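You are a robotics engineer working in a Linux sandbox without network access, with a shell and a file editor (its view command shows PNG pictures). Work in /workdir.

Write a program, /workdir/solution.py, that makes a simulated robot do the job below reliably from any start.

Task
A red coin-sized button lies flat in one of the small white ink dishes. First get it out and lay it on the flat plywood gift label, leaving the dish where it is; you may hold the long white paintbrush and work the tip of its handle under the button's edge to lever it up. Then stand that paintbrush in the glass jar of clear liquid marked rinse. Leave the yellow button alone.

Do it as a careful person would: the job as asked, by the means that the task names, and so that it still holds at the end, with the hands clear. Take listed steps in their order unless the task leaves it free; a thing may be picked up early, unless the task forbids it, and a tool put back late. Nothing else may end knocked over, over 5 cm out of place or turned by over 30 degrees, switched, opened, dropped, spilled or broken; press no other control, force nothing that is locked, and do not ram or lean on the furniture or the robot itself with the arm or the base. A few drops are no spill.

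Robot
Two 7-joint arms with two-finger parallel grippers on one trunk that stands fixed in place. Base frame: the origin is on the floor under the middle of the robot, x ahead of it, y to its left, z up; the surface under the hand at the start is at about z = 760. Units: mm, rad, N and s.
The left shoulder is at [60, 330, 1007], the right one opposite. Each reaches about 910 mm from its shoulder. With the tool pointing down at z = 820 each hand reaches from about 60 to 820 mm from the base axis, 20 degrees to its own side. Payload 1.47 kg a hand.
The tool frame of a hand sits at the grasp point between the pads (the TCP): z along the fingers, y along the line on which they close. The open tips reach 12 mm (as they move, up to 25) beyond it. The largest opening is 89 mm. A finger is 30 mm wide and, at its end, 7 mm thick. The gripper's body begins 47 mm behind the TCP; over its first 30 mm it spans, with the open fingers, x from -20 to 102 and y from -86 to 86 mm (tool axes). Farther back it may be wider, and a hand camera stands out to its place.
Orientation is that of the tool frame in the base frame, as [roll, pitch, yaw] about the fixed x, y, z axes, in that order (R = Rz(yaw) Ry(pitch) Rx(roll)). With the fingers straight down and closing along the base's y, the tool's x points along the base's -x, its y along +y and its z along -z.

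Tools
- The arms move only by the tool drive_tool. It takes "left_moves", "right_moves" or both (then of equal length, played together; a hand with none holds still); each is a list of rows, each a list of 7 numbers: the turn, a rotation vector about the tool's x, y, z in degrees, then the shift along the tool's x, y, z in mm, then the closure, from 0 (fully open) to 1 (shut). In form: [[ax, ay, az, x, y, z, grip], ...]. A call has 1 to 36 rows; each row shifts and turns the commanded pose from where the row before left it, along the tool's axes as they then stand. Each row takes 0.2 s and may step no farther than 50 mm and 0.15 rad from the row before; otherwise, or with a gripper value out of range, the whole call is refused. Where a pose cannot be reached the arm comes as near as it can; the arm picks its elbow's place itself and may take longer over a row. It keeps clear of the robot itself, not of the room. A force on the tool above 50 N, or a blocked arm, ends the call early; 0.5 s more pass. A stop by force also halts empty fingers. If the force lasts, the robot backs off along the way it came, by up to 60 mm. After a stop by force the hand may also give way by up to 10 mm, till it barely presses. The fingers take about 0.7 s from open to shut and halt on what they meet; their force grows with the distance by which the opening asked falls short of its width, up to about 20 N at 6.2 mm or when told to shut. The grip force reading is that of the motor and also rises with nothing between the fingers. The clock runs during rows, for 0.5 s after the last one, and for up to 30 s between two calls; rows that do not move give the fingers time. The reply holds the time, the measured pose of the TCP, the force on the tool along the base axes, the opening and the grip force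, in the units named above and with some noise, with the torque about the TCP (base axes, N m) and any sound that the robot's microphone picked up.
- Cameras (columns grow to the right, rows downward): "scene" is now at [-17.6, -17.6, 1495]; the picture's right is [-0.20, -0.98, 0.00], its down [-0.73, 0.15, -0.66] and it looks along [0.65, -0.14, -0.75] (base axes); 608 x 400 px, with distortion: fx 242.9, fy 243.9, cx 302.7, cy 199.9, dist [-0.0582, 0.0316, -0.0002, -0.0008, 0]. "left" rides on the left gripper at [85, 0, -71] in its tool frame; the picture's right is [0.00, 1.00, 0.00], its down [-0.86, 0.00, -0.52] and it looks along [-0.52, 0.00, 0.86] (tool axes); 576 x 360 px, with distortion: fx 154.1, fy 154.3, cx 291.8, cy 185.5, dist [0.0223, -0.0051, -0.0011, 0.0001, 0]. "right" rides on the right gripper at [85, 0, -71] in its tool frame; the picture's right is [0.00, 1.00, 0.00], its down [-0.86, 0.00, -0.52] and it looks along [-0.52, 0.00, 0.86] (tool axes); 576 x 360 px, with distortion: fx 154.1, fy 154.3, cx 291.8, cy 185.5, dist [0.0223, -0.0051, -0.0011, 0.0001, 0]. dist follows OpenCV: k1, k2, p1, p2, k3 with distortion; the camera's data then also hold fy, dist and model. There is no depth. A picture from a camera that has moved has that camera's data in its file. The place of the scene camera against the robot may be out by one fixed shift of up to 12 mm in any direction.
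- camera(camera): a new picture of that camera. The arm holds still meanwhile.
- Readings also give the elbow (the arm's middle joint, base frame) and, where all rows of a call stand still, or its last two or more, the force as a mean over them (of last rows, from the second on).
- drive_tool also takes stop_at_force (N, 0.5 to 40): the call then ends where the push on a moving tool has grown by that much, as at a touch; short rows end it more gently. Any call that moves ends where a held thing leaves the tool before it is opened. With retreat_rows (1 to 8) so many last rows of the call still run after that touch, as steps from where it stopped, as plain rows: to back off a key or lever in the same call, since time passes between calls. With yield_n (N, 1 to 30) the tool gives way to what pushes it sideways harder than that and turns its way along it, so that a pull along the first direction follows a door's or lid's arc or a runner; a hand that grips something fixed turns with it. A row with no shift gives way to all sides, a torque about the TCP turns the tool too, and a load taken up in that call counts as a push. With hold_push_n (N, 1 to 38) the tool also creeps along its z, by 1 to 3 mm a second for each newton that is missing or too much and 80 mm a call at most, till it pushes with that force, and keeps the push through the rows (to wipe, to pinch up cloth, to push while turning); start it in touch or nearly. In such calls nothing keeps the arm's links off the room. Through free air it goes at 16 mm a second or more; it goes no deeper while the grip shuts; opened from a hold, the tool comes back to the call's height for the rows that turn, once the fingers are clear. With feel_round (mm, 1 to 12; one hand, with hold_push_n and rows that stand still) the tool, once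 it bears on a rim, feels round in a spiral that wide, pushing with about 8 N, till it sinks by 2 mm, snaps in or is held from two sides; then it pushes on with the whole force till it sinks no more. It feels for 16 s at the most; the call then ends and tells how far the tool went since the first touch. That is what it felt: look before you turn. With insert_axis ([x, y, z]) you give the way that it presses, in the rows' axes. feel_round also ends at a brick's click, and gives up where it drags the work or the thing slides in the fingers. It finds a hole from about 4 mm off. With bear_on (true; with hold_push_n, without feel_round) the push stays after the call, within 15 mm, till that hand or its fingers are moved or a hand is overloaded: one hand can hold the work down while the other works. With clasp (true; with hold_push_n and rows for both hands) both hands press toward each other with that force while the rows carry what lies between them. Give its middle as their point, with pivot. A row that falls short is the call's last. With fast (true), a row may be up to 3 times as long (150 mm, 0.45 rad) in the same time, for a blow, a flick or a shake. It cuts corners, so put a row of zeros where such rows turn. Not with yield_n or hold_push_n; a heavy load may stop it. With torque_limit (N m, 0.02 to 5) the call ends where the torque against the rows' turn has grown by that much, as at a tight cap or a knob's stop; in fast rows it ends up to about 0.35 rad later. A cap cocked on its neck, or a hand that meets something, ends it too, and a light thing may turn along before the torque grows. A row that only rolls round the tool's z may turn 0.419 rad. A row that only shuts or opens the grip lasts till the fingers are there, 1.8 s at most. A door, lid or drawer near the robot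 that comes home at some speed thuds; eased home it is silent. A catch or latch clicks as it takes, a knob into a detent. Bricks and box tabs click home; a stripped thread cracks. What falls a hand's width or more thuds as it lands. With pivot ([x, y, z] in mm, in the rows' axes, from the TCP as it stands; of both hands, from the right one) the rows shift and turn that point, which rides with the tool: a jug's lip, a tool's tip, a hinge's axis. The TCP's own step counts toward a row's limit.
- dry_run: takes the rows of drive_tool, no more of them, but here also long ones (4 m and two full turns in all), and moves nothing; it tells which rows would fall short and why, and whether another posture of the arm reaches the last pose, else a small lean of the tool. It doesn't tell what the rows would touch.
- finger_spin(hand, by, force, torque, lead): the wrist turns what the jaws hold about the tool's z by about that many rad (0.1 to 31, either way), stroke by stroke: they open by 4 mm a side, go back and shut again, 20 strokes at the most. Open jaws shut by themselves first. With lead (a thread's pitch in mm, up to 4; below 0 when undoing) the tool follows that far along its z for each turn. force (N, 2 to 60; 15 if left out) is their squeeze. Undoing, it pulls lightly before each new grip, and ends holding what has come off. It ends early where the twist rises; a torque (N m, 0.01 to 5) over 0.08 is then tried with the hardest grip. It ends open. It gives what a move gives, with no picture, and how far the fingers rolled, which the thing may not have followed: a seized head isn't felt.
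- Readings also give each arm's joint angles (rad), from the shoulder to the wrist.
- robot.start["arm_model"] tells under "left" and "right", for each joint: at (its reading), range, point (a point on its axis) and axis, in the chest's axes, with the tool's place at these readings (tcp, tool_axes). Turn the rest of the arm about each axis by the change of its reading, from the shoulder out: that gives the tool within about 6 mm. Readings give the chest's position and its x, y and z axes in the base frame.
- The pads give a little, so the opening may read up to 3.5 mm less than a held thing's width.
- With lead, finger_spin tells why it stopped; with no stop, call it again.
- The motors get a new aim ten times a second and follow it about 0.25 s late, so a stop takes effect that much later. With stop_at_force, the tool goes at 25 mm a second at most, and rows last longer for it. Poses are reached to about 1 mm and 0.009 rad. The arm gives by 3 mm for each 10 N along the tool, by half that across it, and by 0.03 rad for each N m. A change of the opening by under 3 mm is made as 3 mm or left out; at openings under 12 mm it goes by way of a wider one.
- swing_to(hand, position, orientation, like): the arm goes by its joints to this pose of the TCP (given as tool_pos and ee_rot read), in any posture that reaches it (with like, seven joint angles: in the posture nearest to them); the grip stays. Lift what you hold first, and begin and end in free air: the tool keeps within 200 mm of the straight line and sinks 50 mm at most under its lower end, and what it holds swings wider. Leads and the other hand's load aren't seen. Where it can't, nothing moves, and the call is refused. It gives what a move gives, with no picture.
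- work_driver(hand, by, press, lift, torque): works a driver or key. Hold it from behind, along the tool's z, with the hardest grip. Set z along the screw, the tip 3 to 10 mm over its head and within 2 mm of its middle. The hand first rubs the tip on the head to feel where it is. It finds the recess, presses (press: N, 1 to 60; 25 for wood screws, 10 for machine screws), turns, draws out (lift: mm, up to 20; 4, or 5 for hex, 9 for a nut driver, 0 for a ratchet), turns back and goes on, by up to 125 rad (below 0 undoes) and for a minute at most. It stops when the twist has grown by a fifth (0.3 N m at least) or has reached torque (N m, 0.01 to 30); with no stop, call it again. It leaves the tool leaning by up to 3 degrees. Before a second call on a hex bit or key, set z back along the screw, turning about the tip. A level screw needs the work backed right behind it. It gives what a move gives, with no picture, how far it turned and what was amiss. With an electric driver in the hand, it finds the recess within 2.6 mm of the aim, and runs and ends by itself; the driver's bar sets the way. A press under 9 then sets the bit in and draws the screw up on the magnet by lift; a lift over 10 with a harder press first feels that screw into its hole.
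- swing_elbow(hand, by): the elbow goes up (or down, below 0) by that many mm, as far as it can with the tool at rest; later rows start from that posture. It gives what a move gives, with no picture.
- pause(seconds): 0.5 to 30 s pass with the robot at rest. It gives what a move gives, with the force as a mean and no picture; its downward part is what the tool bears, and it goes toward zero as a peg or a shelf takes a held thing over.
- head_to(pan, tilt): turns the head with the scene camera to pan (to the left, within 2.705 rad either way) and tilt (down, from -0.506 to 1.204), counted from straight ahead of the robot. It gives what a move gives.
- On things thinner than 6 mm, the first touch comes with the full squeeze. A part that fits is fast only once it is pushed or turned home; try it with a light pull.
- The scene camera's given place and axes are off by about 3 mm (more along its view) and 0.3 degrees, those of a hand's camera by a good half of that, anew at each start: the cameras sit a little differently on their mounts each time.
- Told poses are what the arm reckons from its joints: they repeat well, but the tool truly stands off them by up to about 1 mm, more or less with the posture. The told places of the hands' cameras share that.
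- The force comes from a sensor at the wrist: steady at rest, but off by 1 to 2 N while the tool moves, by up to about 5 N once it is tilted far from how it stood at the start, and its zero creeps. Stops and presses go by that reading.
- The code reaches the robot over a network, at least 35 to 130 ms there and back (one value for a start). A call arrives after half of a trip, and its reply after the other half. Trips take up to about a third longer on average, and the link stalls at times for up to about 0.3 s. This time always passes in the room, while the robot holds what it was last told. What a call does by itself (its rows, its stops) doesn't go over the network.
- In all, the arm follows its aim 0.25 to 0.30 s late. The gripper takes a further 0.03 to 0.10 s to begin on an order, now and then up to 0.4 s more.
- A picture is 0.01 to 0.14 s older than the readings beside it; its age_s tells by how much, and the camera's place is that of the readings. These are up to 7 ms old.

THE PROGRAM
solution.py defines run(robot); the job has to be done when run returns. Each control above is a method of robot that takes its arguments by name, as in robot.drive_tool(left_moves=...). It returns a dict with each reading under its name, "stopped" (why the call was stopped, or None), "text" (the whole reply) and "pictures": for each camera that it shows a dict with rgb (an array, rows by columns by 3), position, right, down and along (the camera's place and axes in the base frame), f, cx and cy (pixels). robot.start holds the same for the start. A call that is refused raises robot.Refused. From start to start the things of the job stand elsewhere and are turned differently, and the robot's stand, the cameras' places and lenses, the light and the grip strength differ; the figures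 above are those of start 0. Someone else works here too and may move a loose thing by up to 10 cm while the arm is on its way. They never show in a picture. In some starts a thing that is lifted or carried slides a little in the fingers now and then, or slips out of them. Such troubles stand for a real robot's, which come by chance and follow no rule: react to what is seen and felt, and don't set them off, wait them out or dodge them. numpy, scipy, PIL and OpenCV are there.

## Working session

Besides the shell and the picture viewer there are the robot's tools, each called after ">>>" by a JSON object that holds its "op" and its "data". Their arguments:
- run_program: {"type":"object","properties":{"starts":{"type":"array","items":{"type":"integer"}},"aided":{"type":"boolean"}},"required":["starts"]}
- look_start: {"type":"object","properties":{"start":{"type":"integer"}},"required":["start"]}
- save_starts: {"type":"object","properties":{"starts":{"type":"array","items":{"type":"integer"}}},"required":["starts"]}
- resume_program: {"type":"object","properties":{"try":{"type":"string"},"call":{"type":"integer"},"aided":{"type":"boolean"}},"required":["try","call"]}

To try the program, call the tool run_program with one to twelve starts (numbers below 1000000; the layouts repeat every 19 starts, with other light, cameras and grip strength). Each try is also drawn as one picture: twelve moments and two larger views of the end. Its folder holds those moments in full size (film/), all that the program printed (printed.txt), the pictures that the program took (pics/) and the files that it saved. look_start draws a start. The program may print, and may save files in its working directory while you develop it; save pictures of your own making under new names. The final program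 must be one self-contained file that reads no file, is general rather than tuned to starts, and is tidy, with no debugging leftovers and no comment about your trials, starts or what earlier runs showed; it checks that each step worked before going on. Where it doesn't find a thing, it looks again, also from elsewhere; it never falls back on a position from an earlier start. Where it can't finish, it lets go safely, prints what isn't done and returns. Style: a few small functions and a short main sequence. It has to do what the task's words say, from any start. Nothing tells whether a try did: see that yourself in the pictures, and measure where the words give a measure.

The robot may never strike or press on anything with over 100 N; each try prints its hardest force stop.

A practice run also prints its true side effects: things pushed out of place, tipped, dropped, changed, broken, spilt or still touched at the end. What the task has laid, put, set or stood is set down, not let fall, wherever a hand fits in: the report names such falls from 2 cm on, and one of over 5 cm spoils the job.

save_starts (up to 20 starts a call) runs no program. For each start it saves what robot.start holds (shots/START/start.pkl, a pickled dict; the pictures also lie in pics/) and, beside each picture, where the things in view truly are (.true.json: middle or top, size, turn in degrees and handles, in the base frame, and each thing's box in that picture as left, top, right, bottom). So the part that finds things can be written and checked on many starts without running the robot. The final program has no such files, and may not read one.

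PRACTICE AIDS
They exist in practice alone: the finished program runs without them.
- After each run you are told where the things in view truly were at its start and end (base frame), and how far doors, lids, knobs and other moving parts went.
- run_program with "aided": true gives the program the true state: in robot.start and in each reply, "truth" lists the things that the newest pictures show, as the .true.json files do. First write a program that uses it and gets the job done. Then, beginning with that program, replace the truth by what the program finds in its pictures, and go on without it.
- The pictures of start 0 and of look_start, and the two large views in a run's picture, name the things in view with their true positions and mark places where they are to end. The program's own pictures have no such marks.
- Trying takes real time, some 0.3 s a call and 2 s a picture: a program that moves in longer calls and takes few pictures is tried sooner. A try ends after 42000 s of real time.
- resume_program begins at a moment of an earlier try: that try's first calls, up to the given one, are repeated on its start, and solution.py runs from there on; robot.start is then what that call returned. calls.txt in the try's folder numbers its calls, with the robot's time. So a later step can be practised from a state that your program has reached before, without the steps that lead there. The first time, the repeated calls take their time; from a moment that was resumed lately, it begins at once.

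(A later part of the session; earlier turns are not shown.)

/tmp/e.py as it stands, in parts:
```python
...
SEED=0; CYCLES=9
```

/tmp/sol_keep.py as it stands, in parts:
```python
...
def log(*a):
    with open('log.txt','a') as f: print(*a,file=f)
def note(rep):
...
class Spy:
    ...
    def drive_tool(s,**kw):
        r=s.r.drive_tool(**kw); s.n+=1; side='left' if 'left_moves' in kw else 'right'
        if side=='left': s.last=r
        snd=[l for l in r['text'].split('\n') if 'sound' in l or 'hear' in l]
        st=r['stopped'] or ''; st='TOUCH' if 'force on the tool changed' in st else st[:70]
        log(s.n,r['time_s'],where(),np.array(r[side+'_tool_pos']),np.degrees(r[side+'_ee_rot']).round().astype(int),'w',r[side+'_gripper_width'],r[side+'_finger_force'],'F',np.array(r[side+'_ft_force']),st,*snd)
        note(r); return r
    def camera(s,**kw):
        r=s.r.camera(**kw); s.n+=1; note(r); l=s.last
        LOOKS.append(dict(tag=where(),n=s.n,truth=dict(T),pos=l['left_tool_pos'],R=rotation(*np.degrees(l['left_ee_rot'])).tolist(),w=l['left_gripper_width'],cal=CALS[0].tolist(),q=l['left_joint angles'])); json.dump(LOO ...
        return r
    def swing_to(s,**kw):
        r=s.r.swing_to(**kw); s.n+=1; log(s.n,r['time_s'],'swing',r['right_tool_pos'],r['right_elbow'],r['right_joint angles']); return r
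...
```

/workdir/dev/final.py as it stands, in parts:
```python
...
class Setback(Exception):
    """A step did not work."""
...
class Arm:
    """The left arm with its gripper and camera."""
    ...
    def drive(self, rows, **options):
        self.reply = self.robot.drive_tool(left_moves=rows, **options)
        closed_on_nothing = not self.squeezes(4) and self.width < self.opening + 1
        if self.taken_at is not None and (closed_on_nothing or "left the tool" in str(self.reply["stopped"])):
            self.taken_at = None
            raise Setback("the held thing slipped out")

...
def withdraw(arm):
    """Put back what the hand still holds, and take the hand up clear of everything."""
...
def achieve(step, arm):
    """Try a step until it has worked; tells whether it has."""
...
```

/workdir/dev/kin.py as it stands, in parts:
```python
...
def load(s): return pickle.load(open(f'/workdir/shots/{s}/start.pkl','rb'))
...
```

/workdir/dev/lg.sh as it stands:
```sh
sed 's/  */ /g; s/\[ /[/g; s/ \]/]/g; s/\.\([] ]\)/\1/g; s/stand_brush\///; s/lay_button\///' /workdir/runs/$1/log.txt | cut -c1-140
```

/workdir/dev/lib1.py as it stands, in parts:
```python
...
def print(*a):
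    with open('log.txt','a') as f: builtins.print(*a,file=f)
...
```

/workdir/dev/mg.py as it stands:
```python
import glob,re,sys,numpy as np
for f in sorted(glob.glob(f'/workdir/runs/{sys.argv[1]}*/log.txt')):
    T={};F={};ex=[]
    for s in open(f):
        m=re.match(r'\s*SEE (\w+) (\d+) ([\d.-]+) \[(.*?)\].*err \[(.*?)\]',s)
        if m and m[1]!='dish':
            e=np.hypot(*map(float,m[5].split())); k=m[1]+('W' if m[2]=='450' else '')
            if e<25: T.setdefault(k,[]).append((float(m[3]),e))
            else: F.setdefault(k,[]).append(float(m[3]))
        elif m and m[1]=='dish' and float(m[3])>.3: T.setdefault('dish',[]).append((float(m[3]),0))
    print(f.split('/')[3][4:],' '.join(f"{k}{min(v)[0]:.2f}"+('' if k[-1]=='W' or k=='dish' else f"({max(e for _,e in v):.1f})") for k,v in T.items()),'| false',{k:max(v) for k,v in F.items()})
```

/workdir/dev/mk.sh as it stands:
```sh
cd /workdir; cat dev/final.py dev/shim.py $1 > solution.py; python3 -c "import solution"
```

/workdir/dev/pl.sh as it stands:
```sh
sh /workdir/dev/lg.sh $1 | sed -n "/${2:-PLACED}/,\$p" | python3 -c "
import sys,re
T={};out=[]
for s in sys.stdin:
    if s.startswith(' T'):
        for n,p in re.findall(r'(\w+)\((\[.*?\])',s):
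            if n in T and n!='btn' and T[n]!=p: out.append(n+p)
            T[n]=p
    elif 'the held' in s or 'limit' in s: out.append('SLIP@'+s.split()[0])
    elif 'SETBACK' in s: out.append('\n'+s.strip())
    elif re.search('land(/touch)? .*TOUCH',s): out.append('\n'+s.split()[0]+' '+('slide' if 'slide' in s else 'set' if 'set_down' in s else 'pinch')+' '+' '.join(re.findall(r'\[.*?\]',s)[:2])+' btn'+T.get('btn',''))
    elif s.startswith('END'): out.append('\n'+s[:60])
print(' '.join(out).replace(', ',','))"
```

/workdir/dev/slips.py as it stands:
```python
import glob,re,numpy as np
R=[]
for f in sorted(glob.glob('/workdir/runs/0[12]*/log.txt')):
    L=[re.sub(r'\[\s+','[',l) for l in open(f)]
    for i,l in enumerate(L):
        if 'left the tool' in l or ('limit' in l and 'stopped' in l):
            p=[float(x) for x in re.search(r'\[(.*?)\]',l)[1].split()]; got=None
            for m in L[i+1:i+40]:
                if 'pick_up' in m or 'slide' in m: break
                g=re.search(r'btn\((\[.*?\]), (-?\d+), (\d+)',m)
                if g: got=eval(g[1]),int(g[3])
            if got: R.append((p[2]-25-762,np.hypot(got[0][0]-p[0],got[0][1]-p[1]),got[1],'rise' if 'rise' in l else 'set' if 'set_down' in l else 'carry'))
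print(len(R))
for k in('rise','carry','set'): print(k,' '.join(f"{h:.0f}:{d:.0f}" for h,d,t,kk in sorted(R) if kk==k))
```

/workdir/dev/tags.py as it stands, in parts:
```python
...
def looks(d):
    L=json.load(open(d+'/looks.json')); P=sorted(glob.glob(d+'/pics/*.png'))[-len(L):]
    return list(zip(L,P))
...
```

>>> {"op": "run_program", "data": {"starts": [2011,2014,2018,2017,2012,2019], "aided": true}}

```text
start 2011: the program ran to its end; ended at 313 s after 195 calls; force stops 0; side effects: none; picture: runs/032_start2011/film.png
truly, at the start (base frame, mm): red two-hole button middle [749.0, 34.0, 768.0], turned -90.0 degrees; plywood gift label middle [515.0, 79.0, 761.0], turned 7.0 degrees; white filbert brush middle [711.0, -23.0, 767.0], turned 47.0 degrees; rinse jar middle [486.0, -339.0, 792.0], turned -146.0 degrees; platform lid middle [611.0, 229.0, 774.0], turned to -0.2 degrees (shut 0.0, open 172.0); yellow two-hole button middle [400.0, -100.0, 762.0], turned -90.0 degrees; unglazed tile coaster middle [590.0, -435.0, 764.0], turned -90.0 degrees; stamping platform middle [612.0, 231.0, 769.0], turned -90.0 degrees; grey foam cleaning dauber middle [630.0, -520.0, 795.0], turned -90.0 degrees; spray pump middle [810.0, -323.0, 858.0], slid to -0.0 (shut 0.0, open 6.0); clean mixing dish middle [710.0, -435.0, 767.0], turned -90.0 degrees; rose ink cap middle [816.0, -257.0, 843.0], turned -90.0 degrees; black ink cube lid middle [750.0, 210.0, 776.0], turned -90.0 degrees; felt ink dauber middle [690.0, -520.0, 795.0], turned -90.0 degrees; black ink cube middle [750.0, 210.0, 768.0], turned -90.0 degrees; dish of thinned peach ink middle [749.0, 34.0, 769.0], turned -90.0 degrees
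truly, at the end (base frame, mm): white filbert brush middle [532.0, -338.0, 852.0], turned -92.0 degrees; rinse jar middle [486.0, -339.0, 792.0], turned -146.0 degrees; unglazed tile coaster middle [590.0, -435.0, 764.0], turned -90.0 degrees; yellow two-hole button middle [400.0, -100.0, 762.0], turned -90.0 degrees; grey foam cleaning dauber middle [630.0, -520.0, 795.0], turned -90.0 degrees; clean mixing dish middle [710.0, -435.0, 767.0], turned -90.0 degrees; felt ink dauber middle [690.0, -520.0, 795.0], turned -90.0 degrees; rose ink cap middle [816.0, -257.0, 843.0], turned -90.0 degrees; alcohol spray bottle middle [810.0, -323.0, 803.0], turned -90.0 degrees; rose ink bottle middle [816.0, -257.0, 811.0], turned -90.0 degrees; peach ink cap middle [858.0, -261.0, 843.0], turned -90.0 degrees
truly, parts that move: platform lid turns from 0 (shut) to 172 (open) degrees: -0.2 at the start, -0.2 to -0.2 on the way, -0.2 at the end; spray pump slides from 0 (shut) to 6 (open) mm: -0 at the start, -0 to -0 on the way, -0 at the end
Setback: the held thing slipped out.
Setback: the button could not be picked up.
Setback: the held thing slipped out.
Setback: the held thing slipped out.

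start 2014: the program ran to its end; ended at 161 s after 104 calls; force stops 0; side effects: none; picture: runs/032_start2014/film.png
truly, at the start (base frame, mm): red two-hole button middle [749.0, 84.0, 768.0], turned -90.0 degrees; plywood gift label middle [304.0, 13.0, 761.0], turned 20.0 degrees; white filbert brush middle [711.0, 27.0, 767.0], turned 47.0 degrees; rinse jar middle [349.0, -199.0, 792.0], turned -13.0 degrees; yellow two-hole button middle [400.0, -50.0, 762.0], turned -90.0 degrees; platform lid middle [611.0, 279.0, 774.0], turned to -0.2 degrees (shut 0.0, open 172.0); stamping platform middle [612.0, 281.0, 769.0], turned -90.0 degrees; unglazed tile coaster middle [590.0, -385.0, 764.0], turned -90.0 degrees; black ink cube lid middle [750.0, 260.0, 776.0], turned -90.0 degrees; dish of thinned peach ink middle [749.0, 84.0, 769.0], turned -90.0 degrees; black ink cube middle [750.0, 260.0, 768.0], turned -90.0 degrees; grey foam cleaning dauber middle [630.0, -470.0, 795.0], turned -90.0 degrees; spray pump middle [810.0, -273.0, 858.0], slid to -0.0 (shut 0.0, open 6.0); rose ink cap middle [816.0, -207.0, 843.0], turned -90.0 degrees; clean mixing dish middle [710.0, -385.0, 767.0], turned -90.0 degrees
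truly, at the end (base frame, mm): red two-hole button middle [310.0, 13.0, 765.0], turned -127.0 degrees; plywood gift label middle [304.0, 13.0, 761.0], turned 20.0 degrees; white filbert brush middle [395.0, -188.0, 852.0], turned -59.0 degrees; rinse jar middle [349.0, -199.0, 792.0], turned -13.0 degrees; yellow two-hole button middle [400.0, -50.0, 762.0], turned -90.0 degrees; unglazed tile coaster middle [590.0, -385.0, 764.0], turned -90.0 degrees
truly, parts that move: platform lid turns from 0 (shut) to 172 (open) degrees: -0.2 at the start, -0.2 to -0.2 on the way, -0.2 at the end; spray pump slides from 0 (shut) to 6 (open) mm: -0 at the start, -0 to -0 on the way, -0 at the end
Setback: the held thing slipped out.

start 2018: the program ran to its end; ended at 119 s after 77 calls; force stops 0; side effects: none; picture: runs/032_start2018/film.png
truly, at the start (base frame, mm): red two-hole button middle [699.0, 84.0, 768.0], turned -90.0 degrees; plywood gift label middle [297.0, 102.0, 761.0], turned 107.0 degrees; white filbert brush middle [661.0, 28.0, 767.0], turned 47.0 degrees; rinse jar middle [277.0, -80.0, 792.0], turned -55.0 degrees; platform lid middle [561.0, 279.0, 774.0], turned to -0.2 degrees (shut 0.0, open 172.0); stamping platform middle [562.0, 281.0, 769.0], turned -90.0 degrees; yellow two-hole button middle [350.0, -50.0, 762.0], turned -90.0 degrees; black ink cube lid middle [700.0, 260.0, 776.0], turned -90.0 degrees; black ink cube middle [700.0, 260.0, 768.0], turned -90.0 degrees; dish of thinned peach ink middle [699.0, 84.0, 769.0], turned -90.0 degrees; three-colour ink swatch middle [732.0, 165.0, 761.0], its own corners [[700.0, 196.0, 760.0], [700.0, 134.0, 762.0], [763.0, 134.0, 762.0], [763.0, 196.0,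 760.0]], 100% lying open
truly, at the end (base frame, mm): red two-hole button middle [299.0, 102.0, 765.0], turned -113.0 degrees; plywood gift label middle [297.0, 102.0, 761.0], turned 107.0 degrees; white filbert brush middle [321.0, -64.0, 852.0], turned -78.0 degrees; rinse jar middle [277.0, -80.0, 792.0], turned -55.0 degrees
truly, parts that move: platform lid turns from 0 (shut) to 172 (open) degrees: -0.2 at the start, -0.2 to -0.2 on the way, -0.2 at the end

start 2017: the program ran to its end; ended at 110 s after 74 calls; force stops 0; side effects: none; picture: runs/032_start2017/film.png
truly, at the start (base frame, mm): red two-hole button middle [749.0, 84.0, 768.0], turned -90.0 degrees; plywood gift label middle [343.0, 89.0, 761.0], turned 37.0 degrees; white filbert brush middle [711.0, 27.0, 767.0], turned 47.0 degrees; rinse jar middle [472.0, -100.0, 792.0], turned 122.0 degrees; yellow two-hole button middle [400.0, -50.0, 762.0], turned -90.0 degrees; platform lid middle [611.0, 279.0, 774.0], turned to -0.2 degrees (shut 0.0, open 172.0); stamping platform middle [612.0, 281.0, 769.0], turned -90.0 degrees
truly, at the end (base frame, mm): red two-hole button middle [344.0, 89.0, 765.0], turned -119.0 degrees; plywood gift label middle [343.0, 89.0, 761.0], turned 37.0 degrees; white filbert brush middle [512.0, -76.0, 853.0], turned -57.0 degrees; rinse jar middle [472.0, -100.0, 792.0], turned 122.0 degrees; yellow two-hole button middle [400.0, -50.0, 762.0], turned -90.0 degrees; unglazed tile coaster middle [590.0, -385.0, 764.0], turned -90.0 degrees; stained paper towel middle [758.0, -52.0, 762.0], its own corners [[613.0, 39.0, 762.0], [618.0, -150.0, 762.0], [903.0, -142.0, 762.0], [898.0, 47.0, 762.0]], 100% lying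 open; craft mat middle [761.0, -55.0, 761.0], turned -90.0 degrees; white card middle [762.0, -48.0, 763.0], its own corners [[709.0, 22.0, 763.0], [707.0, -117.0, 763.0], [815.0, -119.0, 763.0], [817.0, 21.0, 763.0]], 100% lying open; rose ink cap middle [816.0, -207.0, 843.0], turned -90.0 degrees; spray pump middle [810.0, -273.0, 858.0], slid to -0.0 (shut 0.0, open 6.0)
truly, parts that move: platform lid turns from 0 (shut) to 172 (open) degrees: -0.2 at the start, -0.2 to -0.2 on the way, -0.2 at the end; spray pump slides from 0 (shut) to 6 (open) mm: -0 at the start, -0 to -0 on the way, -0 at the end

start 2012: the program ran to its end; ended at 106 s after 74 calls; force stops 0; side effects: none; picture: runs/032_start2012/film.png
truly, at the start (base frame, mm): red two-hole button middle [749.0, 84.0, 768.0], turned -90.0 degrees; plywood gift label middle [432.0, 37.0, 761.0], turned 176.0 degrees; white filbert brush middle [711.0, 27.0, 767.0], turned 47.0 degrees; rinse jar middle [485.0, -89.0, 792.0], turned 168.0 degrees; yellow two-hole button middle [400.0, -50.0, 762.0], turned -90.0 degrees; unglazed tile coaster middle [590.0, -385.0, 764.0], turned -90.0 degrees; grey foam cleaning dauber middle [630.0, -470.0, 795.0], turned -90.0 degrees; platform lid middle [611.0, 279.0, 774.0], turned to -0.2 degrees (shut 0.0, open 172.0); spray pump middle [810.0, -273.0, 858.0], slid to -0.0 (shut 0.0, open 6.0); stamping platform middle [612.0, 281.0, 769.0], turned -90.0 degrees; clean mixing dish middle [710.0, -385.0, 767.0], turned -90.0 degrees
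truly, at the end (base frame, mm): red two-hole button middle [434.0, 37.0, 765.0], turned -109.0 degrees; plywood gift label middle [432.0, 37.0, 761.0], turned 176.0 degrees; white filbert brush middle [521.0, -59.0, 853.0], turned -72.0 degrees; rinse jar middle [485.0, -89.0, 792.0], turned 168.0 degrees; yellow two-hole button middle [400.0, -50.0, 762.0], turned -90.0 degrees; unglazed tile coaster middle [590.0, -385.0, 764.0], turned -90.0 degrees; stained paper towel middle [758.0, -52.0, 762.0], its own corners [[612.0, 37.0, 762.0], [619.0, -152.0, 762.0], [904.0, -141.0, 762.0], [897.0, 48.0, 762.0]], 100% lying open; craft mat middle [761.0, -55.0, 761.0], turned -90.0 degrees; white card middle [762.0, -49.0, 763.0], its own corners [[708.0, 22.0, 763.0], [707.0, -118.0, 763.0], [815.0, -119.0, 763.0], [816.0, 20.0, 763.0]], 100% lying open; rose ink cap middle [816.0, -207.0, 843.0], turned -90.0 degrees; spray pump middle [810.0, -273.0, 858.0], slid to -0.0 (shut 0.0, open 6.0); dish of thinned peach ink middle [749.0, 84.0, 769.0], turned -90.0 degrees; rose ink bottle middle [816.0, -207.0, 811.0], turned -90.0 degrees
truly, parts that move: platform lid turns from 0 (shut) to 172 (open) degrees: -0.2 at the start, -0.2 to -0.2 on the way, -0.2 at the end; spray pump slides from 0 (shut) to 6 (open) mm: -0 at the start, -0 to -0 on the way, -0 at the end

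start 2019: the program ran to its end; ended at 166 s after 112 calls; force stops 0; side effects: none; picture: runs/032_start2019/film.png
truly, at the start (base frame, mm): red two-hole button middle [699.0, 134.0, 768.0], turned -90.0 degrees; plywood gift label middle [360.0, 258.0, 761.0], turned -134.0 degrees; white filbert brush middle [661.0, 77.0, 767.0], turned 47.0 degrees; rinse jar middle [473.0, 55.0, 792.0], turned -51.0 degrees; yellow two-hole button middle [350.0, 0.0, 762.0], turned -90.0 degrees; unglazed tile coaster middle [540.0, -335.0, 764.0], turned -90.0 degrees; platform lid middle [561.0, 329.0, 774.0], turned to -0.2 degrees (shut 0.0, open 172.0); stamping platform middle [562.0, 331.0, 769.0], turned -90.0 degrees
truly, at the end (base frame, mm): red two-hole button middle [359.0, 259.0, 765.0], turned -158.0 degrees; plywood gift label middle [360.0, 258.0, 761.0], turned -134.0 degrees; white filbert brush middle [503.0, 91.0, 852.0], turned -50.0 degrees; rinse jar middle [473.0, 55.0, 792.0], turned -51.0 degrees; yellow two-hole button middle [350.0, 0.0, 762.0], turned -90.0 degrees; stained paper towel middle [708.0, -2.0, 762.0], its own corners [[563.0, 88.0, 762.0], [569.0, -101.0, 762.0], [854.0, -91.0, 762.0], [847.0, 98.0, 762.0]], 100% lying open; white card middle [712.0, 2.0, 763.0], its own corners [[659.0, 72.0, 763.0], [657.0, -68.0, 763.0], [765.0, -69.0, 763.0], [767.0, 71.0, 763.0]], 100% lying open; craft mat middle [711.0, -5.0, 761.0], turned -90.0 degrees; dish of thinned peach ink middle [699.0, 134.0, 769.0], turned -90.0 degrees; platform lid middle [561.0, 329.0, 774.0], turned to -0.2 degrees (shut 0.0, open 172.0); rose ink cap middle [766.0, -157.0, 843.0], turned -90.0 degrees; stamping platform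 middle [562.0, 331.0, 769.0], turned -90.0 degrees; three-colour ink swatch middle [732.0, 215.0, 761.0], its own corners [[700.0, 246.0, 760.0], [700.0, 183.0, 762.0], [763.0, 183.0, 762.0], [763.0, 246.0, 760.0]], 100% lying open; rose ink bottle middle [766.0, -157.0, 811.0], turned -90.0 degrees; dish of thinned rose ink middle [793.0, 131.0, 769.0], turned -90.0 degrees; peach ink cap middle [808.0, -161.0, 843.0], turned -90.0 degrees
truly, parts that move: platform lid turns from 0 (shut) to 172 (open) degrees: -0.2 at the start, -0.2 to -0.2 on the way, -0.2 at the end; spray pump slides from 0 (shut) to 6 (open) mm: -0 at the start, -0 to -0 on the way, -0 at the end
Setback: the held thing slipped out.
```

```bash
cd /workdir; python3 dev/mg.py 032; for s in 2011 2014 2019; do sh dev/pl.sh 032_start$s cal | cut -c1-110; done
```

```text
start2011 labelW0.90 label0.93(1.6) jarW0.88 jar1.79(0.6) brushW0.81 brush0.87(1.2) btnW0.94 btn1.01(2.6) dish1.11 | false {'btn': 0.02}
start2012 labelW0.84 label0.89(0.8) jarW1.45 jar1.58(1.4) brushW0.83 brush0.85(1.4) btnW0.94 btn1.07(1.9) dish1.01 | false {}
start2014 labelW0.50 label0.93(6.4) jarW1.15 jar1.30(1.3) brushW0.82 brush0.84(0.5) btnW0.85 btn1.05(1.9) dish1.14 | false {'btn': 0.04}
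start2017 labelW0.89 label0.87(1.9) jarW0.75 jar1.06(2.2) brushW0.49 brush0.84(1.0) btnW0.77 btn1.01(1.7) dish0.82 | false {}
start2018 labelW0.74 label0.92(2.2) jarW1.43 jar1.81(1.3) brushW0.76 brush0.91(0.9) btnW0.89 btn1.00(1.5) dish1.04 | false {'jarW': 0.08}
start2019 labelW0.91 label0.86(0.9) jarW0.95 jar1.16(0.9) brushW0.72 brush0.87(0.9) btnW0.88 btn0.93(3.4) dish0.87 | false {'labelW': 0.24}

22 pinch [751.7 32.6 793.4] [-180 -8 -24] btn SLIP@30 
48 slide [607.1 56 790.5] [180 0 -10] btn[612,55,764] 
62 slide [596.8 51.7 790.3] [180 0 -112] btn[597,58,763] 
74 pinch [595.1 48 789.7] [-180 0 -28] btn[569,29,762] 
!!! SETBACK the button could not be picked up 
98 pinch [570.4 25.1 785.6] [-180 0 59] btn[568,26,762] SLIP@109 
124 pinch [519.1 77.7 788.5] [-180 0 -29] btn[518,78,765] 
136 set [516.2 79 789.1] [180 0 -29] btn[516,79,773] 
151 pinch [714.8 -25.8 791.8] [-178 -9 -42] btn[515,79,765] brush[711,-23,767] brush[711,-22,767] brush[711,-2
170 pinch [716.2 -24 791.4] [-178 -9 -42] btn[515,79,765] brush[712,-20,767] brush[712,-20,781] brush[713,-20,
END {'btn': ([515,79,765],-106,0),'label': ([515,79,7

22 pinch [749.7 83.1 791.9] [-180 -4 -20] btn SLIP@31 
49 pinch [598.5 46.1 786.8] [-180 0 -28] btn[597,47,763] 
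62 set [310.4 11.6 790.2] [-180 0 -52] btn[310,13,773] 
77 pinch [715.9 22.1 789.6] [-179 -4 -43] btn[310,13,765] brush[711,27,878] brush[408,-158,879] brush[407,-158
END {'btn': ([310,13,765],-127,0),'label': ([304,13,7

24 pinch [699.2 134.5 789.7] [180 0 -17] btn SLIP@32 
48 slide [635.9 165.5 789.3] [180 0 -30] btn[639,162,764] 
60 pinch [637.1 165 785.9] [-180 0 -16] btn[635,165,764] 
72 set [360.5 258.5 787.9] [180 0 -13] btn[359,259,775] 
87 pinch [667.5 70.3 787.8] [-180 0 -42] btn[359,259,765] brush[660,78,780] brush[661,78,877] brush[504,117,87
END {'btn': ([359,259,765],-158,180),'label': ([360,25
```

```bash
cd /workdir; sh dev/lg.sh 032_start2011 | sed -n '/^159 /,/^170 /p' | cut -c1-150; grep -l "brush" runs/*/printed.txt | head; python3 dev/slips.py 2>/dev/null | tail -5 | cut -c1-200
```

```text
159 253.6 pick_up/grip [714.7 -25.8 791.2] [-178 -9 -42] w 9.9 17.6 F [0.1 -0.7 -0.3] 
 T brush([711, -22, 767], 48, 89)
160 255.2 rise [714.3 -25.5 805.1] [-178 -9 -42] w 9.9 19.3 F [0.3 -0.5 -0.5] 
 T brush([711, -22, 781], 48, 89)
161 256.9 rise [714 -24.6 899.9] [-178 -9 -42] w 7.2 0.1 F [0.4 -0.2 -0.3] stopped in row 4 (left hand): the held thing left the tool; the c
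 T brush([713, -20, 767], 47, 89)
162 258.6 withdraw/rise [681.2 -6.6 1038.5] [-178 -9 -42] w 7.2 0.1 F [0.6 -0.3 -0.2] 
163 259.6 free_brush/grip [680.8 -6.9 1039.7] [-178 -9 -42] w 26.4 0.1 F [0.6 -0.5 0] 
164 261.7 free_brush/find/candidates [528.8 20.9 1037.2] [180 -30 -33] w 26.4 0.0 F [0.7 -0.8 -0.8] 
 SEE brush 450 0.81 [766.7 -66.9] 318 err [3.6 -0.2]
166 267.6 free_brush/find [718 -24 899.4] [-178 -9 -43] w 26.4 0.1 F [0.7 0 -0.2] 
 SEE brush 130 0.9 [764.2 -66.4] 318 err [1.1 0.3]
168 269.9 pick_up/land [715.9 -23.8 861.2] [-178 -10 -42] w 26.4 0.1 F [0.4 -0.5 0.1] 
169 272.9 pick_up/land [715.7 -23.9 802] [-178 -9 -42] w 26.4 0.1 F [0.5 -0.6 -0.2] 
170 277.9 pick_up/land/touch [716.2 -24 791.4] [-178 -9 -42] w 26.4 0.2 F [0.4 -0.9 0.5] TOUCH
runs/002_start0/printed.txt
runs/003_start0/printed.txt
runs/003_start1/printed.txt
runs/008_start16/printed.txt
runs/009_start3/printed.txt
runs/009_start7/printed.txt
runs/010_start7/printed.txt
runs/012_start40/printed.txt
runs/012_start51/printed.txt
runs/015_start2/printed.txt
67
rise 6:3 13:2 15:2 18:3 73:5 77:3 77:1 78:5
carry 2:8 2:10 3:3 8:19 30:46 30:40 31:51 31:133 72:20 76:24 76:45 76:83 77:8 77:15 77:47 77:34 77:15 77:7 77:39 77:39 77:40 77:4 77:13 77:45 77:54 77:78 77:51 78:18 78:33 78:39 78:50 78:28 78:61 78:9
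set 5:7 5:12 7:3 7:2 10:2 11:2 11:4 21:1 39:11 71:25 73:4 73:41
```

```bash
cd /workdir; cat > dev/bdrops.py <<'EOF'

# ======== forced brush drops
def run(robot):
    robot = Spy(robot); arm = Arm(robot); rng = np.random.default_rng(int(abs(robot.start['left_tool_pos'][0] * 10)) + SEED)
    robot.swing_to(hand="right", position=[200, -600, 1080], orientation=[np.pi, 0, np.pi / 2], like=robot.start["right_joint angles"])
    import io, contextlib
    with contextlib.redirect_stdout(io.StringIO()): ok = achieve(lay_button, arm)
    st = dict(left=DROPS, rows=rng.integers(8, 42)); drive = arm.drive
    def dropping(rows, **o):
        if arm.taken_at is not None and st['left']:
            if len(rows) >= st['rows']:
                rows = rows[:st['rows']]; rows[-1][6] = 0.75; arm.reply = robot.drive_tool(left_moves=rows, **o); arm.taken_at = None; arm.opening = 22
                st['left'] -= 1; st['rows'] = rng.integers(6, 30); log('PLACED', arm.position); raise Setback('drop')
            st['rows'] -= len(rows)
        drive(rows, **o)
    arm.drive = dropping; out = io.StringIO()
    with contextlib.redirect_stdout(out): ok2 = achieve(stand_brush, arm)
    print(ok, ok2, [l[9:32] for l in out.getvalue().split('\n') if l][:7])
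    withdraw(arm); note(robot.camera(camera='scene')); log('END', T)
EOF
cp dev/bdrops.py /tmp/e.py; echo "SEED=1; DROPS=2" >> /tmp/e.py; sh dev/mk.sh /tmp/e.py
```

```text
(no output)
```

>>> {"op": "run_program", "data": {"starts": [0,1,5,9,11,12], "aided": true}}

```text
start 0: the program ran to its end; ended at 478 s after 303 calls; force stops 0; side effects: none; picture: runs/033_start0/film.png
truly, at the start (base frame, mm): red two-hole button middle [749.0, 84.0, 768.0], turned -90.0 degrees; plywood gift label middle [304.0, 13.0, 761.0], turned 20.0 degrees; white filbert brush middle [711.0, 27.0, 767.0], turned 47.0 degrees; rinse jar middle [349.0, -199.0, 792.0], turned -13.0 degrees; yellow two-hole button middle [400.0, -50.0, 762.0], turned -90.0 degrees; platform lid middle [611.0, 279.0, 774.0], turned to -0.2 degrees (shut 0.0, open 172.0); stamping platform middle [612.0, 281.0, 769.0], turned -90.0 degrees; unglazed tile coaster middle [590.0, -385.0, 764.0], turned -90.0 degrees; dish of thinned peach ink middle [749.0, 84.0, 769.0], turned -90.0 degrees; black ink cube lid middle [750.0, 260.0, 776.0], turned -90.0 degrees; black ink cube middle [750.0, 260.0, 768.0], turned -90.0 degrees; grey foam cleaning dauber middle [630.0, -470.0, 795.0], turned -90.0 degrees; three-colour ink swatch middle [782.0, 165.0, 761.0], its own corners [[750.0, 196.0, 760.0], [750.0, 133.0, 762.0], [813.0, 133.0, 762.0], [813.0, 196.0, 760.0]], 100% lying open
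truly, at the end (base frame, mm): red two-hole button middle [309.0, 15.0, 765.0], turned -126.0 degrees; plywood gift label middle [304.0, 13.0, 761.0], turned 20.0 degrees; white filbert brush middle [407.0, -151.0, 765.0], turned 24.0 degrees; rinse jar middle [347.0, -199.0, 792.0], turned -12.0 degrees; yellow two-hole button middle [400.0, -50.0, 762.0], turned -90.0 degrees; unglazed tile coaster middle [590.0, -385.0, 764.0], turned -90.0 degrees
truly, parts that move: platform lid turns from 0 (shut) to 172 (open) degrees: -0.2 at the start, -0.2 to -0.2 on the way, -0.2 at the end; spray pump slides from 0 (shut) to 6 (open) mm: -0 at the start, -0 to -0 on the way, -0 at the end
True False ['drop.', 'drop.', 'the brush could not be ', 'the brush could not be ', 'the brush could not be ', 'the brush could not be ', 'the brush could not be ']

start 1: the program ran to its end; ended at 495 s after 283 calls; force stops 0; side effects: none; picture: runs/033_start1/film.png
truly, at the start (base frame, mm): red two-hole button middle [749.0, 34.0, 768.0], turned -90.0 degrees; plywood gift label middle [314.0, -16.0, 761.0], turned 45.0 degrees; white filbert brush middle [711.0, -23.0, 767.0], turned 47.0 degrees; rinse jar middle [489.0, -179.0, 792.0], turned -84.0 degrees; yellow two-hole button middle [400.0, -100.0, 762.0], turned -90.0 degrees; unglazed tile coaster middle [590.0, -435.0, 764.0], turned -90.0 degrees; platform lid middle [611.0, 229.0, 774.0], turned to -0.2 degrees (shut 0.0, open 172.0)
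truly, at the end (base frame, mm): red two-hole button middle [316.0, -17.0, 765.0], turned -120.0 degrees; plywood gift label middle [314.0, -16.0, 761.0], turned 45.0 degrees; white filbert brush middle [503.0, -102.0, 765.0], turned 109.0 degrees; rinse jar middle [487.0, -180.0, 792.0], turned -82.0 degrees; platform lid middle [611.0, 229.0, 774.0], turned to -0.2 degrees (shut 0.0, open 172.0); stamping platform middle [612.0, 231.0, 769.0], turned -90.0 degrees; sponge middle [620.0, 530.0, 776.0]
truly, parts that move: platform lid turns from 0 (shut) to 172 (open) degrees: -0.2 at the start, -0.2 to -0.2 on the way, -0.2 at the end; spray pump slides from 0 (shut) to 6 (open) mm: -0 at the start, -0 to -0 on the way, -0 at the end
True False ['drop.', 'the brush could not be ', 'the brush could not be ', 'drop.', 'the white brush was not', 'the white brush was not', 'the white brush was not']

start 5: the program ran to its end; ended at 398 s after 268 calls; force stops 0; side effects: none; picture: runs/033_start5/film.png
truly, at the start (base frame, mm): red two-hole button middle [699.0, 134.0, 768.0], turned -90.0 degrees; plywood gift label middle [360.0, 258.0, 761.0], turned -134.0 degrees; white filbert brush middle [661.0, 77.0, 767.0], turned 47.0 degrees; rinse jar middle [473.0, 55.0, 792.0], turned -51.0 degrees; yellow two-hole button middle [350.0, 0.0, 762.0], turned -90.0 degrees; platform lid middle [561.0, 329.0, 774.0], turned to -0.2 degrees (shut 0.0, open 172.0); stamping platform middle [562.0, 331.0, 769.0], turned -90.0 degrees; stained paper towel middle [708.0, -2.0, 762.0], its own corners [[562.0, 86.0, 762.0], [570.0, -103.0, 762.0], [855.0, -91.0, 762.0], [847.0, 98.0, 762.0]], 100% lying open; craft mat middle [711.0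, -5.0, 761.0], turned -90.0 degrees; white card middle [712.0, 1.0, 763.0], its own corners [[659.0, 71.0, 762.0], [658.0, -69.0, 763.0], [766.0, -69.0, 763.0], [767.0, 70.0, 763.0]], 100% lying open; unglazed tile coaster middle [540.0, -335.0, 764.0], turned -90.0 degrees; rose ink cap middle [766.0, -157.0, 843.0], turned -90.0 degrees
truly, at the end (base frame, mm): red two-hole button middle [361.0, 258.0, 765.0], turned -87.0 degrees; plywood gift label middle [360.0, 258.0, 761.0], turned -134.0 degrees; white filbert brush middle [488.0, 120.0, 765.0], turned 46.0 degrees; rinse jar middle [473.0, 48.0, 792.0], turned -52.0 degrees; yellow two-hole button middle [350.0, 0.0, 762.0], turned -90.0 degrees; dish of thinned peach ink middle [699.0, 134.0, 769.0], turned -90.0 degrees; platform lid middle [561.0, 329.0, 774.0], turned to -0.2 degrees (shut 0.0, open 172.0); stamping platform middle [562.0, 331.0, 769.0], turned -90.0 degrees; stained paper towel middle [708.0, -2.0, 762.0], its own corners [[562.0, 86.0, 762.0], [570.0, -103.0, 762.0], [855.0, -91.0, 762.0], [847.0, 98.0, 762.0]], 100% lying open; white card middle [712.0, 1.0, 763.0], its own corners [[659.0, 71.0, 763.0], [658.0, -69.0, 763.0], [766.0, -69.0, 763.0], [767.0, 70.0, 763.0]], 100% lying open; craft mat middle [711.0, -5.0, 761.0], turned -90.0 degrees; three-colour ink swatch middle [732.0, 215.0, 761.0], its own corners [[700.0, 246.0, 760.0], [700.0, 183.0, 762.0], [763.0, 183.0, 762.0], [763.0, 246.0, 760.0]], 100% lying open; black ink cube lid middle [700.0, 310.0, 776.0], turned -90.0 degrees; black ink cube middle [700.0, 310.0, 768.0], turned -90.0 degrees; dish of thinned rose ink middle [793.0, 131.0, 769.0], turned -90.0 degrees; grey ink swatch middle [805.0, 215.0, 761.0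], its own corners [[774.0, 246.0, 760.0], [774.0, 183.0, 762.0], [836.0, 183.0, 762.0], [836.0, 246.0, 760.0]], 100% lying open
truly, parts that move: platform lid turns from 0 (shut) to 172 (open) degrees: -0.2 at the start, -0.2 to -0.2 on the way, -0.2 at the end; spray pump slides from 0 (shut) to 6 (open) mm: -0 at the start, -0 to -0 on the way, -0 at the end
True False ['drop.', 'drop.', 'the brush could not be ', 'the brush could not be ', 'the brush could not be ', 'the brush could not be ', 'the brush could not be ']

start 9: the program ran to its end; ended at 656 s after 391 calls; force stops 0; side effects: none; picture: runs/033_start9/film.png
truly, at the start (base frame, mm): red two-hole button middle [749.0, 134.0, 768.0], turned -90.0 degrees; plywood gift label middle [325.0, 23.0, 761.0], turned -59.0 degrees; white filbert brush middle [711.0, 77.0, 767.0], turned 47.0 degrees; rinse jar middle [460.0, -177.0, 792.0], turned -124.0 degrees; yellow two-hole button middle [400.0, 0.0, 762.0], turned -90.0 degrees; unglazed tile coaster middle [590.0, -335.0, 764.0], turned -90.0 degrees; grey foam cleaning dauber middle [630.0, -420.0, 795.0], turned -90.0 degrees; spray pump middle [810.0, -223.0, 858.0], slid to -0.0 (shut 0.0, open 6.0); rose ink cap middle [816.0, -157.0, 843.0], turned -90.0 degrees; clean mixing dish middle [710.0, -335.0, 767.0], turned -90.0 degrees; sponge middle [620.0, 630.0, 776.0]
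truly, at the end (base frame, mm): red two-hole button middle [326.0, 22.0, 765.0], turned -124.0 degrees; plywood gift label middle [325.0, 23.0, 761.0], turned -59.0 degrees; white filbert brush middle [526.0, -112.0, 805.0], turned -43.0 degrees; rinse jar middle [460.0, -177.0, 792.0], turned -124.0 degrees; platform lid middle [611.0, 329.0, 774.0], turned to -0.2 degrees (shut 0.0, open 172.0); stamping platform middle [612.0, 331.0, 769.0], turned -90.0 degrees; yellow two-hole button middle [400.0, 0.0, 762.0], turned -90.0 degrees
truly, parts that move: spray pump slides from 0 (shut) to 6 (open) mm: -0 at the start, -0 to -0 on the way, -0 at the end; platform lid turns from 0 (shut) to 172 (open) degrees: -0.2 at the start, -0.2 to -0.2 on the way, -0.2 at the end
True False ['drop.', 'the white brush was not', 'the white brush was not', 'the white brush was not', 'the white brush was not', 'the white brush was not', 'the white brush was not']

start 11: the program ran to its end; ended at 424 s after 222 calls; force stops 0; side effects: none; picture: runs/033_start11/film.png
truly, at the start (base frame, mm): red two-hole button middle [749.0, 134.0, 768.0], turned -90.0 degrees; plywood gift label middle [498.0, 74.0, 761.0], turned 158.0 degrees; white filbert brush middle [711.0, 77.0, 767.0], turned 47.0 degrees; rinse jar middle [320.0, 58.0, 792.0], turned -28.0 degrees; yellow two-hole button middle [400.0, 0.0, 762.0], turned -90.0 degrees; platform lid middle [611.0, 329.0, 774.0], turned to -0.2 degrees (shut 0.0, open 172.0); stamping platform middle [612.0, 331.0, 769.0], turned -90.0 degrees
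truly, at the end (base frame, mm): red two-hole button middle [500.0, 74.0, 765.0], turned -105.0 degrees; plywood gift label middle [498.0, 74.0, 761.0], turned 158.0 degrees; white filbert brush middle [355.0, 101.0, 855.0], turned -34.0 degrees; rinse jar middle [320.0, 58.0, 792.0], turned -28.0 degrees; platform lid middle [611.0, 329.0, 774.0], turned to -0.2 degrees (shut 0.0, open 172.0); stamping platform middle [612.0, 331.0, 769.0], turned -90.0 degrees; yellow two-hole button middle [400.0, 0.0, 762.0], turned -90.0 degrees
truly, parts that move: platform lid turns from 0 (shut) to 172 (open) degrees: -0.2 at the start, -0.2 to -0.2 on the way, -0.2 at the end; spray pump slides from 0 (shut) to 6 (open) mm: -0 at the start, -0 to -0 on the way, -0 at the end
True False ['drop.', 'the white brush was not', 'the white brush was not', 'the white brush was not', 'the white brush was not', 'the white brush was not', 'the white brush was not']

start 12: the program ran to its end; ended at 398 s after 268 calls; force stops 0; side effects: none; picture: runs/033_start12/film.png
truly, at the start (base frame, mm): red two-hole button middle [749.0, 84.0, 768.0], turned -90.0 degrees; plywood gift label middle [427.0, 221.0, 761.0], turned 9.0 degrees; white filbert brush middle [711.0, 27.0, 767.0], turned 47.0 degrees; rinse jar middle [514.0, -270.0, 792.0], turned 172.0 degrees; yellow two-hole button middle [400.0, -50.0, 762.0], turned -90.0 degrees; platform lid middle [611.0, 279.0, 774.0], turned to -0.2 degrees (shut 0.0, open 172.0); stamping platform middle [612.0, 281.0, 769.0], turned -90.0 degrees
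truly, at the end (base frame, mm): red two-hole button middle [427.0, 221.0, 765.0], turned -87.0 degrees; plywood gift label middle [427.0, 221.0, 761.0], turned 9.0 degrees; white filbert brush middle [563.0, -220.0, 765.0], turned 41.0 degrees; rinse jar middle [513.0, -272.0, 792.0], turned 171.0 degrees; unglazed tile coaster middle [590.0, -385.0, 764.0], turned -90.0 degrees; rose ink cap middle [816.0, -207.0, 843.0], turned -90.0 degrees; yellow two-hole button middle [400.0, -50.0, 762.0], turned -90.0 degrees; rose ink bottle middle [816.0, -207.0, 811.0], turned -90.0 degrees; alcohol spray bottle middle [810.0, -273.0, 803.0], turned -90.0 degrees; clean mixing dish middle [710.0, -385.0, 767.0], turned -90.0 degrees; stained paper towel middle [758.0, -52.0, 762.0], its own corners [[612.0, 37.0, 762.0], [620.0, -152.0, 762.0], [904.0, -141.0, 762.0], [897.0, 48.0, 762.0]], 100% lying open; craft mat middle [761.0, -55.0, 761.0], turned -90.0 degrees; white card middle [762.0, -49.0, 763.0], its own corners [[709.0, 21.0, 763.0], [707.0, -118.0, 763.0], [815.0, -119.0, 763.0], [817.0, 20.0, 763.0]], 100% lying open; grey foam cleaning dauber middle [630.0, -470.0, 795.0], turned -90.0 degrees; felt ink dauber middle [690.0, -470.0, 795.0], turned -90.0 degrees; peach ink bottle middle [858.0, -211.0, 811.0], turned -90.0 degrees
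truly, parts that move: platform lid turns from 0 (shut) to 172 (open) degrees: -0.2 at the start, -0.2 to -0.2 on the way, -0.2 at the end
True False ['drop.', 'the brush could not be ', 'the brush could not be ', 'the brush could not be ', 'the brush could not be ', 'the brush could not be ', 'the brush could not be ']
```

```bash
cd /workdir; cp dev/final.py solution.py; for s in 0 1 5 9 11 12; do echo "== $s"; sh dev/lg.sh 033_start$s | grep -B2 -A0 "PLACED" | grep -v "^--" | cut -c1-110;  sh dev/lg.sh 033_start$s | tac | sed '/PLACED/q' | tac | grep -m3 "SEE brush\|T brush"; sh dev/lg.sh 033_start$s | tac | sed '/PLACED/q' | tac | grep -m2 "land.*TOUCH"; done
```

```text
== 0
90 147.9 find [563.5 -72 899.6] [-179 -2 -48] w 22.0 0.0 F [0 -0.1 -0.2] heard: thud, thud
 T brush([563, -67, 765], 133, 89)
PLACED [563.5 -72 899.6]
117 192.1 [405.4 -169.6 909.5] [180 12 -75] w 22.0 0.1 F [-0.1 -0.3 -0.1] heard: thud
 T brush([408, -150, 765], 18, 90)
PLACED [405.4 -169.6 909.5]
 T brush([409, -150, 765], 18, 90)
 SEE brush 450 0.81 [433.8 -214.8] 290 err [3.6 0.3]
 SEE brush 130 0.88 [431.7 -215.5] 289 err [1.6 -0.3]
126 210.6 pick_up/land/touch [412.6 -160 795.6] [-180 0 -71] w 26.0 0.0 F [0 0.2 0] TOUCH
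144 237.0 pick_up/land/touch [412.6 -160.4 795.8] [-180 0 -71] w 26.8 0.1 F [-0.1 0.1 0.3] TOUCH
== 1
68 105.5 [504.8 -122.3 931.7] [180 28 -108] w 22.1 0.2 F [0.7 0.5 0.5] heard: thud
 T brush([523, -82, 805], -41, 71)
PLACED [504.8 -122.3 931.7]
173 257.1 [500.9 -110.2 918.7] [-180 22 -84] w 22.1 0.0 F [0.4 0.5 0.1] heard: thud
 T brush([503, -102, 765], 109, 90)
PLACED [500.9 -110.2 918.7]
 SEE brush 450 0.39 [526.6 -166.1] 288 err [-41.1 -86.4]
 SEE brush 450 0.31 [559 149.7] 347 err [-8.8 229.4]
 SEE brush 450 0.18 [615 152.5] 189 err [47.3 232.2]
== 5
62 98.7 find [512.4 112.7 900.2] [-180 0 -26] w 22.0 0.1 F [-0.3 -0.5 -0.3] heard: thud
 T brush([523, 114, 765], 62, 89)
PLACED [512.4 112.7 900.2]
91 143.1 [506.5 106.1 912.5] [180 14 -48] w 7.5 0.1 F [0 -0.2 -0.2] stopped in row 5 (left hand): the held thi
 T brush([488, 120, 765], 46, 90)
PLACED [506.5 106.1 912.5]
 SEE brush 450 0.22 [484.7 420.4] 353 err [-52.6 347.9]
 SEE brush 450 0.89 [538.8 69.9] 316 err [1.5 -2.5]
 SEE brush 130 0.77 [539.1 70.4] 317 err [1.8 -2]
101 160.9 pick_up/land [496.8 112.2 807.6] [180 -1 -43] w 26.5 0.0 F [0.1 0.2 0.5] TOUCH
119 185.2 pick_up/land [495.4 112.3 807.6] [180 0 -44] w 26.8 0.1 F [-0.1 1 1] TOUCH
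== 9
68 115.6 [494.9 -156.8 945.3] [180 52 -142] w 21.9 0.1 F [0.2 -0.1 0.1] heard: thud, thud
 T brush([526, -112, 805], -43, 68)
PLACED [494.9 -156.8 945.3]
 SEE brush 450 0.35 [470.1 -191.9] 226 err [-9.2 -29.8]
 SEE brush 450 0.19 [560.2 252.5] 349 err [80.9 414.6]
 SEE brush 450 0.7 [501.9 -181.5] 237 err [22.6 -19.4]
== 11
69 105.7 [341.9 86.9 948.2] [180 59 -127] w 22.0 0.1 F [0.2 0 -0.1] heard: thud
 T brush([355, 101, 855], -34, 133)
PLACED [341.9 86.9 948.2]
 SEE brush 450 0.23 [846.4 -141.5] 176 err [529.7 -185.7]
 SEE brush 450 0.36 [553 244.5] 17 err [236.3 200.3]
 SEE brush 450 0.2 [559.2 422.2] 352 err [242.5 378]
== 12
65 100.5 [561 -217.8 901.6] [180 -8 -52] w 22.4 0.1 F [0.3 -0.3 0.2] heard: thud
 T brush([564, -218, 765], 41, 90)
PLACED [561 -217.8 901.6]
 SEE brush 450 0.5 [612.6 -268.8] 308 err [3.7 0.9]
 SEE brush 130 0.91 [611 -270.1] 312 err [2.1 -0.4]
 SEE brush 130 0.91 [610.5 -270.3] 311 err [1.6 -0.6]
74 118.1 pick_up/land/touch [568.4 -221.6 797] [180 -11 -48] w 25.9 0.1 F [0.3 0.1 0.3] TOUCH
92 143.3 pick_up/land/touch [568.4 -221.5 797.5] [-179 -11 -49] w 25.9 0.0 F [0 -0.1 0.1] TOUCH
```

```bash
cd /workdir; sh dev/lg.sh 033_start0 | sed -n '/^125 /,/^138 /p' | cut -c1-120; sh dev/lg.sh 033_start1 | sed -n '/^68 /,/^175 /p' | grep "TOUCH\|SETBACK\|T brush\|SEE brush 130" | cut -c1-110 | head -50; python3 - <<'EOF'
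import cv2,glob,numpy as np
ims=[]
for s in (0,1,5,9,11,12):
    import json
    L=json.load(open(f'runs/033_start{s}/looks.json')); P=sorted(glob.glob(f'runs/033_start{s}/pics/*left.png'),key=lambda f:int(f.split('/')[-1].split('_')[0]))
    j=np.array(L[-1]['truth']['jar'][0]); best=None
    for f in P[-14:]:
        c=json.load(open(f.replace('.png','.json'))); d=np.linalg.norm(np.array(c['position'])-j)
        if best is None or d<best[0]: best=(d,f)
    im=cv2.imread(best[1])[:300,88:488]; cv2.putText(im,str(s),(3,14),0,.5,(0,0,255),1); ims.append(im)
cv2.imwrite('v.png',np.vstack([np.hstack(ims[:3]),np.hstack(ims[3:])]))
EOF
```

```text
125 206.8 pick_up/land [412.1 -159.8 803.1] [-180 0 -71] w 26.0 0.0 F [-0.2 -0.2 -0.2] 
126 210.6 pick_up/land/touch [412.6 -160 795.6] [-180 0 -71] w 26.0 0.0 F [0 0.2 0] TOUCH
127 211.4 pick_up [412.6 -160.1 796.5] [-180 0 -71] w 26.0 0.1 F [-0.1 0 -0.2] 
128 212.2 pick_up/grip [412.7 -160 796.5] [-180 0 -71] w 22.8 0.0 F [0 0 0] 
129 213.6 pick_up/grip [412.7 -160 796.6] [-180 0 -71] w 20.0 0.2 F [-0.1 -0.1 -0.2] 
130 214.4 pick_up/grip [412.7 -160 796.6] [-180 0 -71] w 16.8 0.1 F [0 -0.1 -0.3] 
131 215.8 pick_up/grip [412.7 -160 796.5] [-180 0 -71] w 14.0 0.0 F [-0.1 0.1 -0.1] 
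132 217.1 pick_up/grip [412.7 -160 796.6] [-180 0 -71] w 10.8 0.1 F [-0.1 -0.2 -0.2] 
133 218.9 pick_up/touch [412.8 -160.1 793.4] [-180 0 -71] w 10.8 0.1 F [-0.1 -0.1 -0.2] 
134 220.3 pick_up/grip [412.7 -160.1 793.4] [-180 0 -71] w 8.4 0.1 F [-0.1 0.1 -0.3] 
135 221.6 pick_up/grip [412.7 -160.1 793.5] [-180 0 -71] w 5.2 0.1 F [-0.1 0 -0.2] 
136 222.4 pick_up/grip [412.7 -160.1 793.5] [-180 0 -71] w 8.8 0.0 F [0 -0.1 -0.1] 
!!! SETBACK the brush could not be picked up
137 224.0 withdraw/rise [412.7 -159.6 807.2] [-180 0 -71] w 8.8 0.1 F [-0.1 0 -0.3] 
138 226.4 withdraw/rise [414.1 -159.1 1040.1] [-180 0 -71] w 8.8 0.2 F [0 0 -0.2] 
 T brush([523, -82, 805], -41, 71)
 T brush([524, -82, 803], -38, 70)
 SEE brush 130 0.72 [503 -124.4] 251 err [21.2 11.6]
 SEE brush 130 0.52 [512.9 -144.2] 267 err [31.1 -8.2]
 SEE brush 130 0.66 [504.3 -144.2] 265 err [22.4 -8.2]
84 133.4 pick_up/land [508.6 -84.5 837.4] [-180 0 -95] w 26.1 0.1 F [-0.2 1 -1.2] TOUCH
 T brush([517, -78, 802], -122, 70) jar([488, -179, 792], -83, 0)
 T brush([516, -78, 802], -118, 70)
 T brush([516, -78, 802], -101, 70) jar([488, -179, 792], -82, 0)
91 142.3 pick_up/touch [509.6 -85.4 840.2] [-180 0 -95] w 11.2 0.1 F [0.6 0.7 0.8] TOUCH
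 T brush([516, -78, 802], -122, 70)
 T brush([515, -78, 802], -86, 70)
 T brush([514, -78, 802], -102, 70) jar([488, -180, 792], -82, 0)
 T brush([515, -78, 802], -121, 70)
!!! SETBACK the brush could not be picked up
 SEE brush 130 0.7 [508.4 -128.6] 269 err [52.2 -85.9]
 SEE brush 130 0.61 [508.9 -149.9] 252 err [52.6 -107.1]
 SEE brush 130 0.74 [509.7 -126.4] 268 err [53.4 -83.7]
 SEE brush 130 0.61 [509.7 -143.5] 252 err [53.5 -100.8]
 SEE brush 130 0.77 [513.7 -118] 269 err [57.4 -75.3]
 SEE brush 130 0.56 [506.8 -156.5] 252 err [50.5 -113.8]
 SEE brush 130 0.77 [510.2 -123.6] 268 err [53.9 -80.8]
 SEE brush 130 0.57 [510.5 -141.5] 253 err [54.2 -98.8]
 SEE brush 130 0.75 [498.6 -121] 263 err [42.4 -78.2]
 SEE brush 130 0.61 [508.7 -153.2] 275 err [52.4 -110.5]
 SEE brush 130 0.79 [506.3 -123.9] 265 err [50 -81.2]
 SEE brush 130 0.59 [511.6 -144.5] 253 err [55.3 -101.8]
 SEE brush 130 0.63 [511.2 -131.8] 270 err [54.9 -89.1]
 SEE brush 130 0.67 [503.7 -135] 270 err [47.4 -92.3]
 T brush([503, -77, 772], -166, 87) jar([487, -180, 792], -82, 0)
135 202.6 pick_up/land/touch [502.8 -74.2 794.9] [-180 0 -90] w 26.4 0.1 F [0.3 0.7 0.6] TOUCH
 T brush([494, -80, 765], 18, 90)
142 209.7 pick_up/touch [502.6 -74.2 795.1] [-180 0 -90] w 11.2 0.0 F [0.1 0.7 0.5] TOUCH
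!!! SETBACK the brush could not be picked up
 SEE brush 130 0.18 [514.7 -143.5] 294 err [-0.4 1.6]
 SEE brush 130 0.83 [514.9 -145.3] 288 err [-0.3 -0.2]
157 239.5 pick_up/land/touch [495.5 -88.2 785.2] [180 0 -71] w 26.1 0.0 F [0.5 0.4 0.4] TOUCH
 T brush([493, -80, 765], 19, 90)
164 247.6 pick_up/touch [495.9 -88.9 785.1] [180 0 -71] w 10.9 0.1 F [0.2 0.5 0.4] TOUCH
 T brush([493, -80, 779], 19, 90)
 T brush([493, -81, 880], 19, 90)
 T brush([536, -128, 879], 46, 90)
 T brush([503, -102, 765], 109, 90)
```

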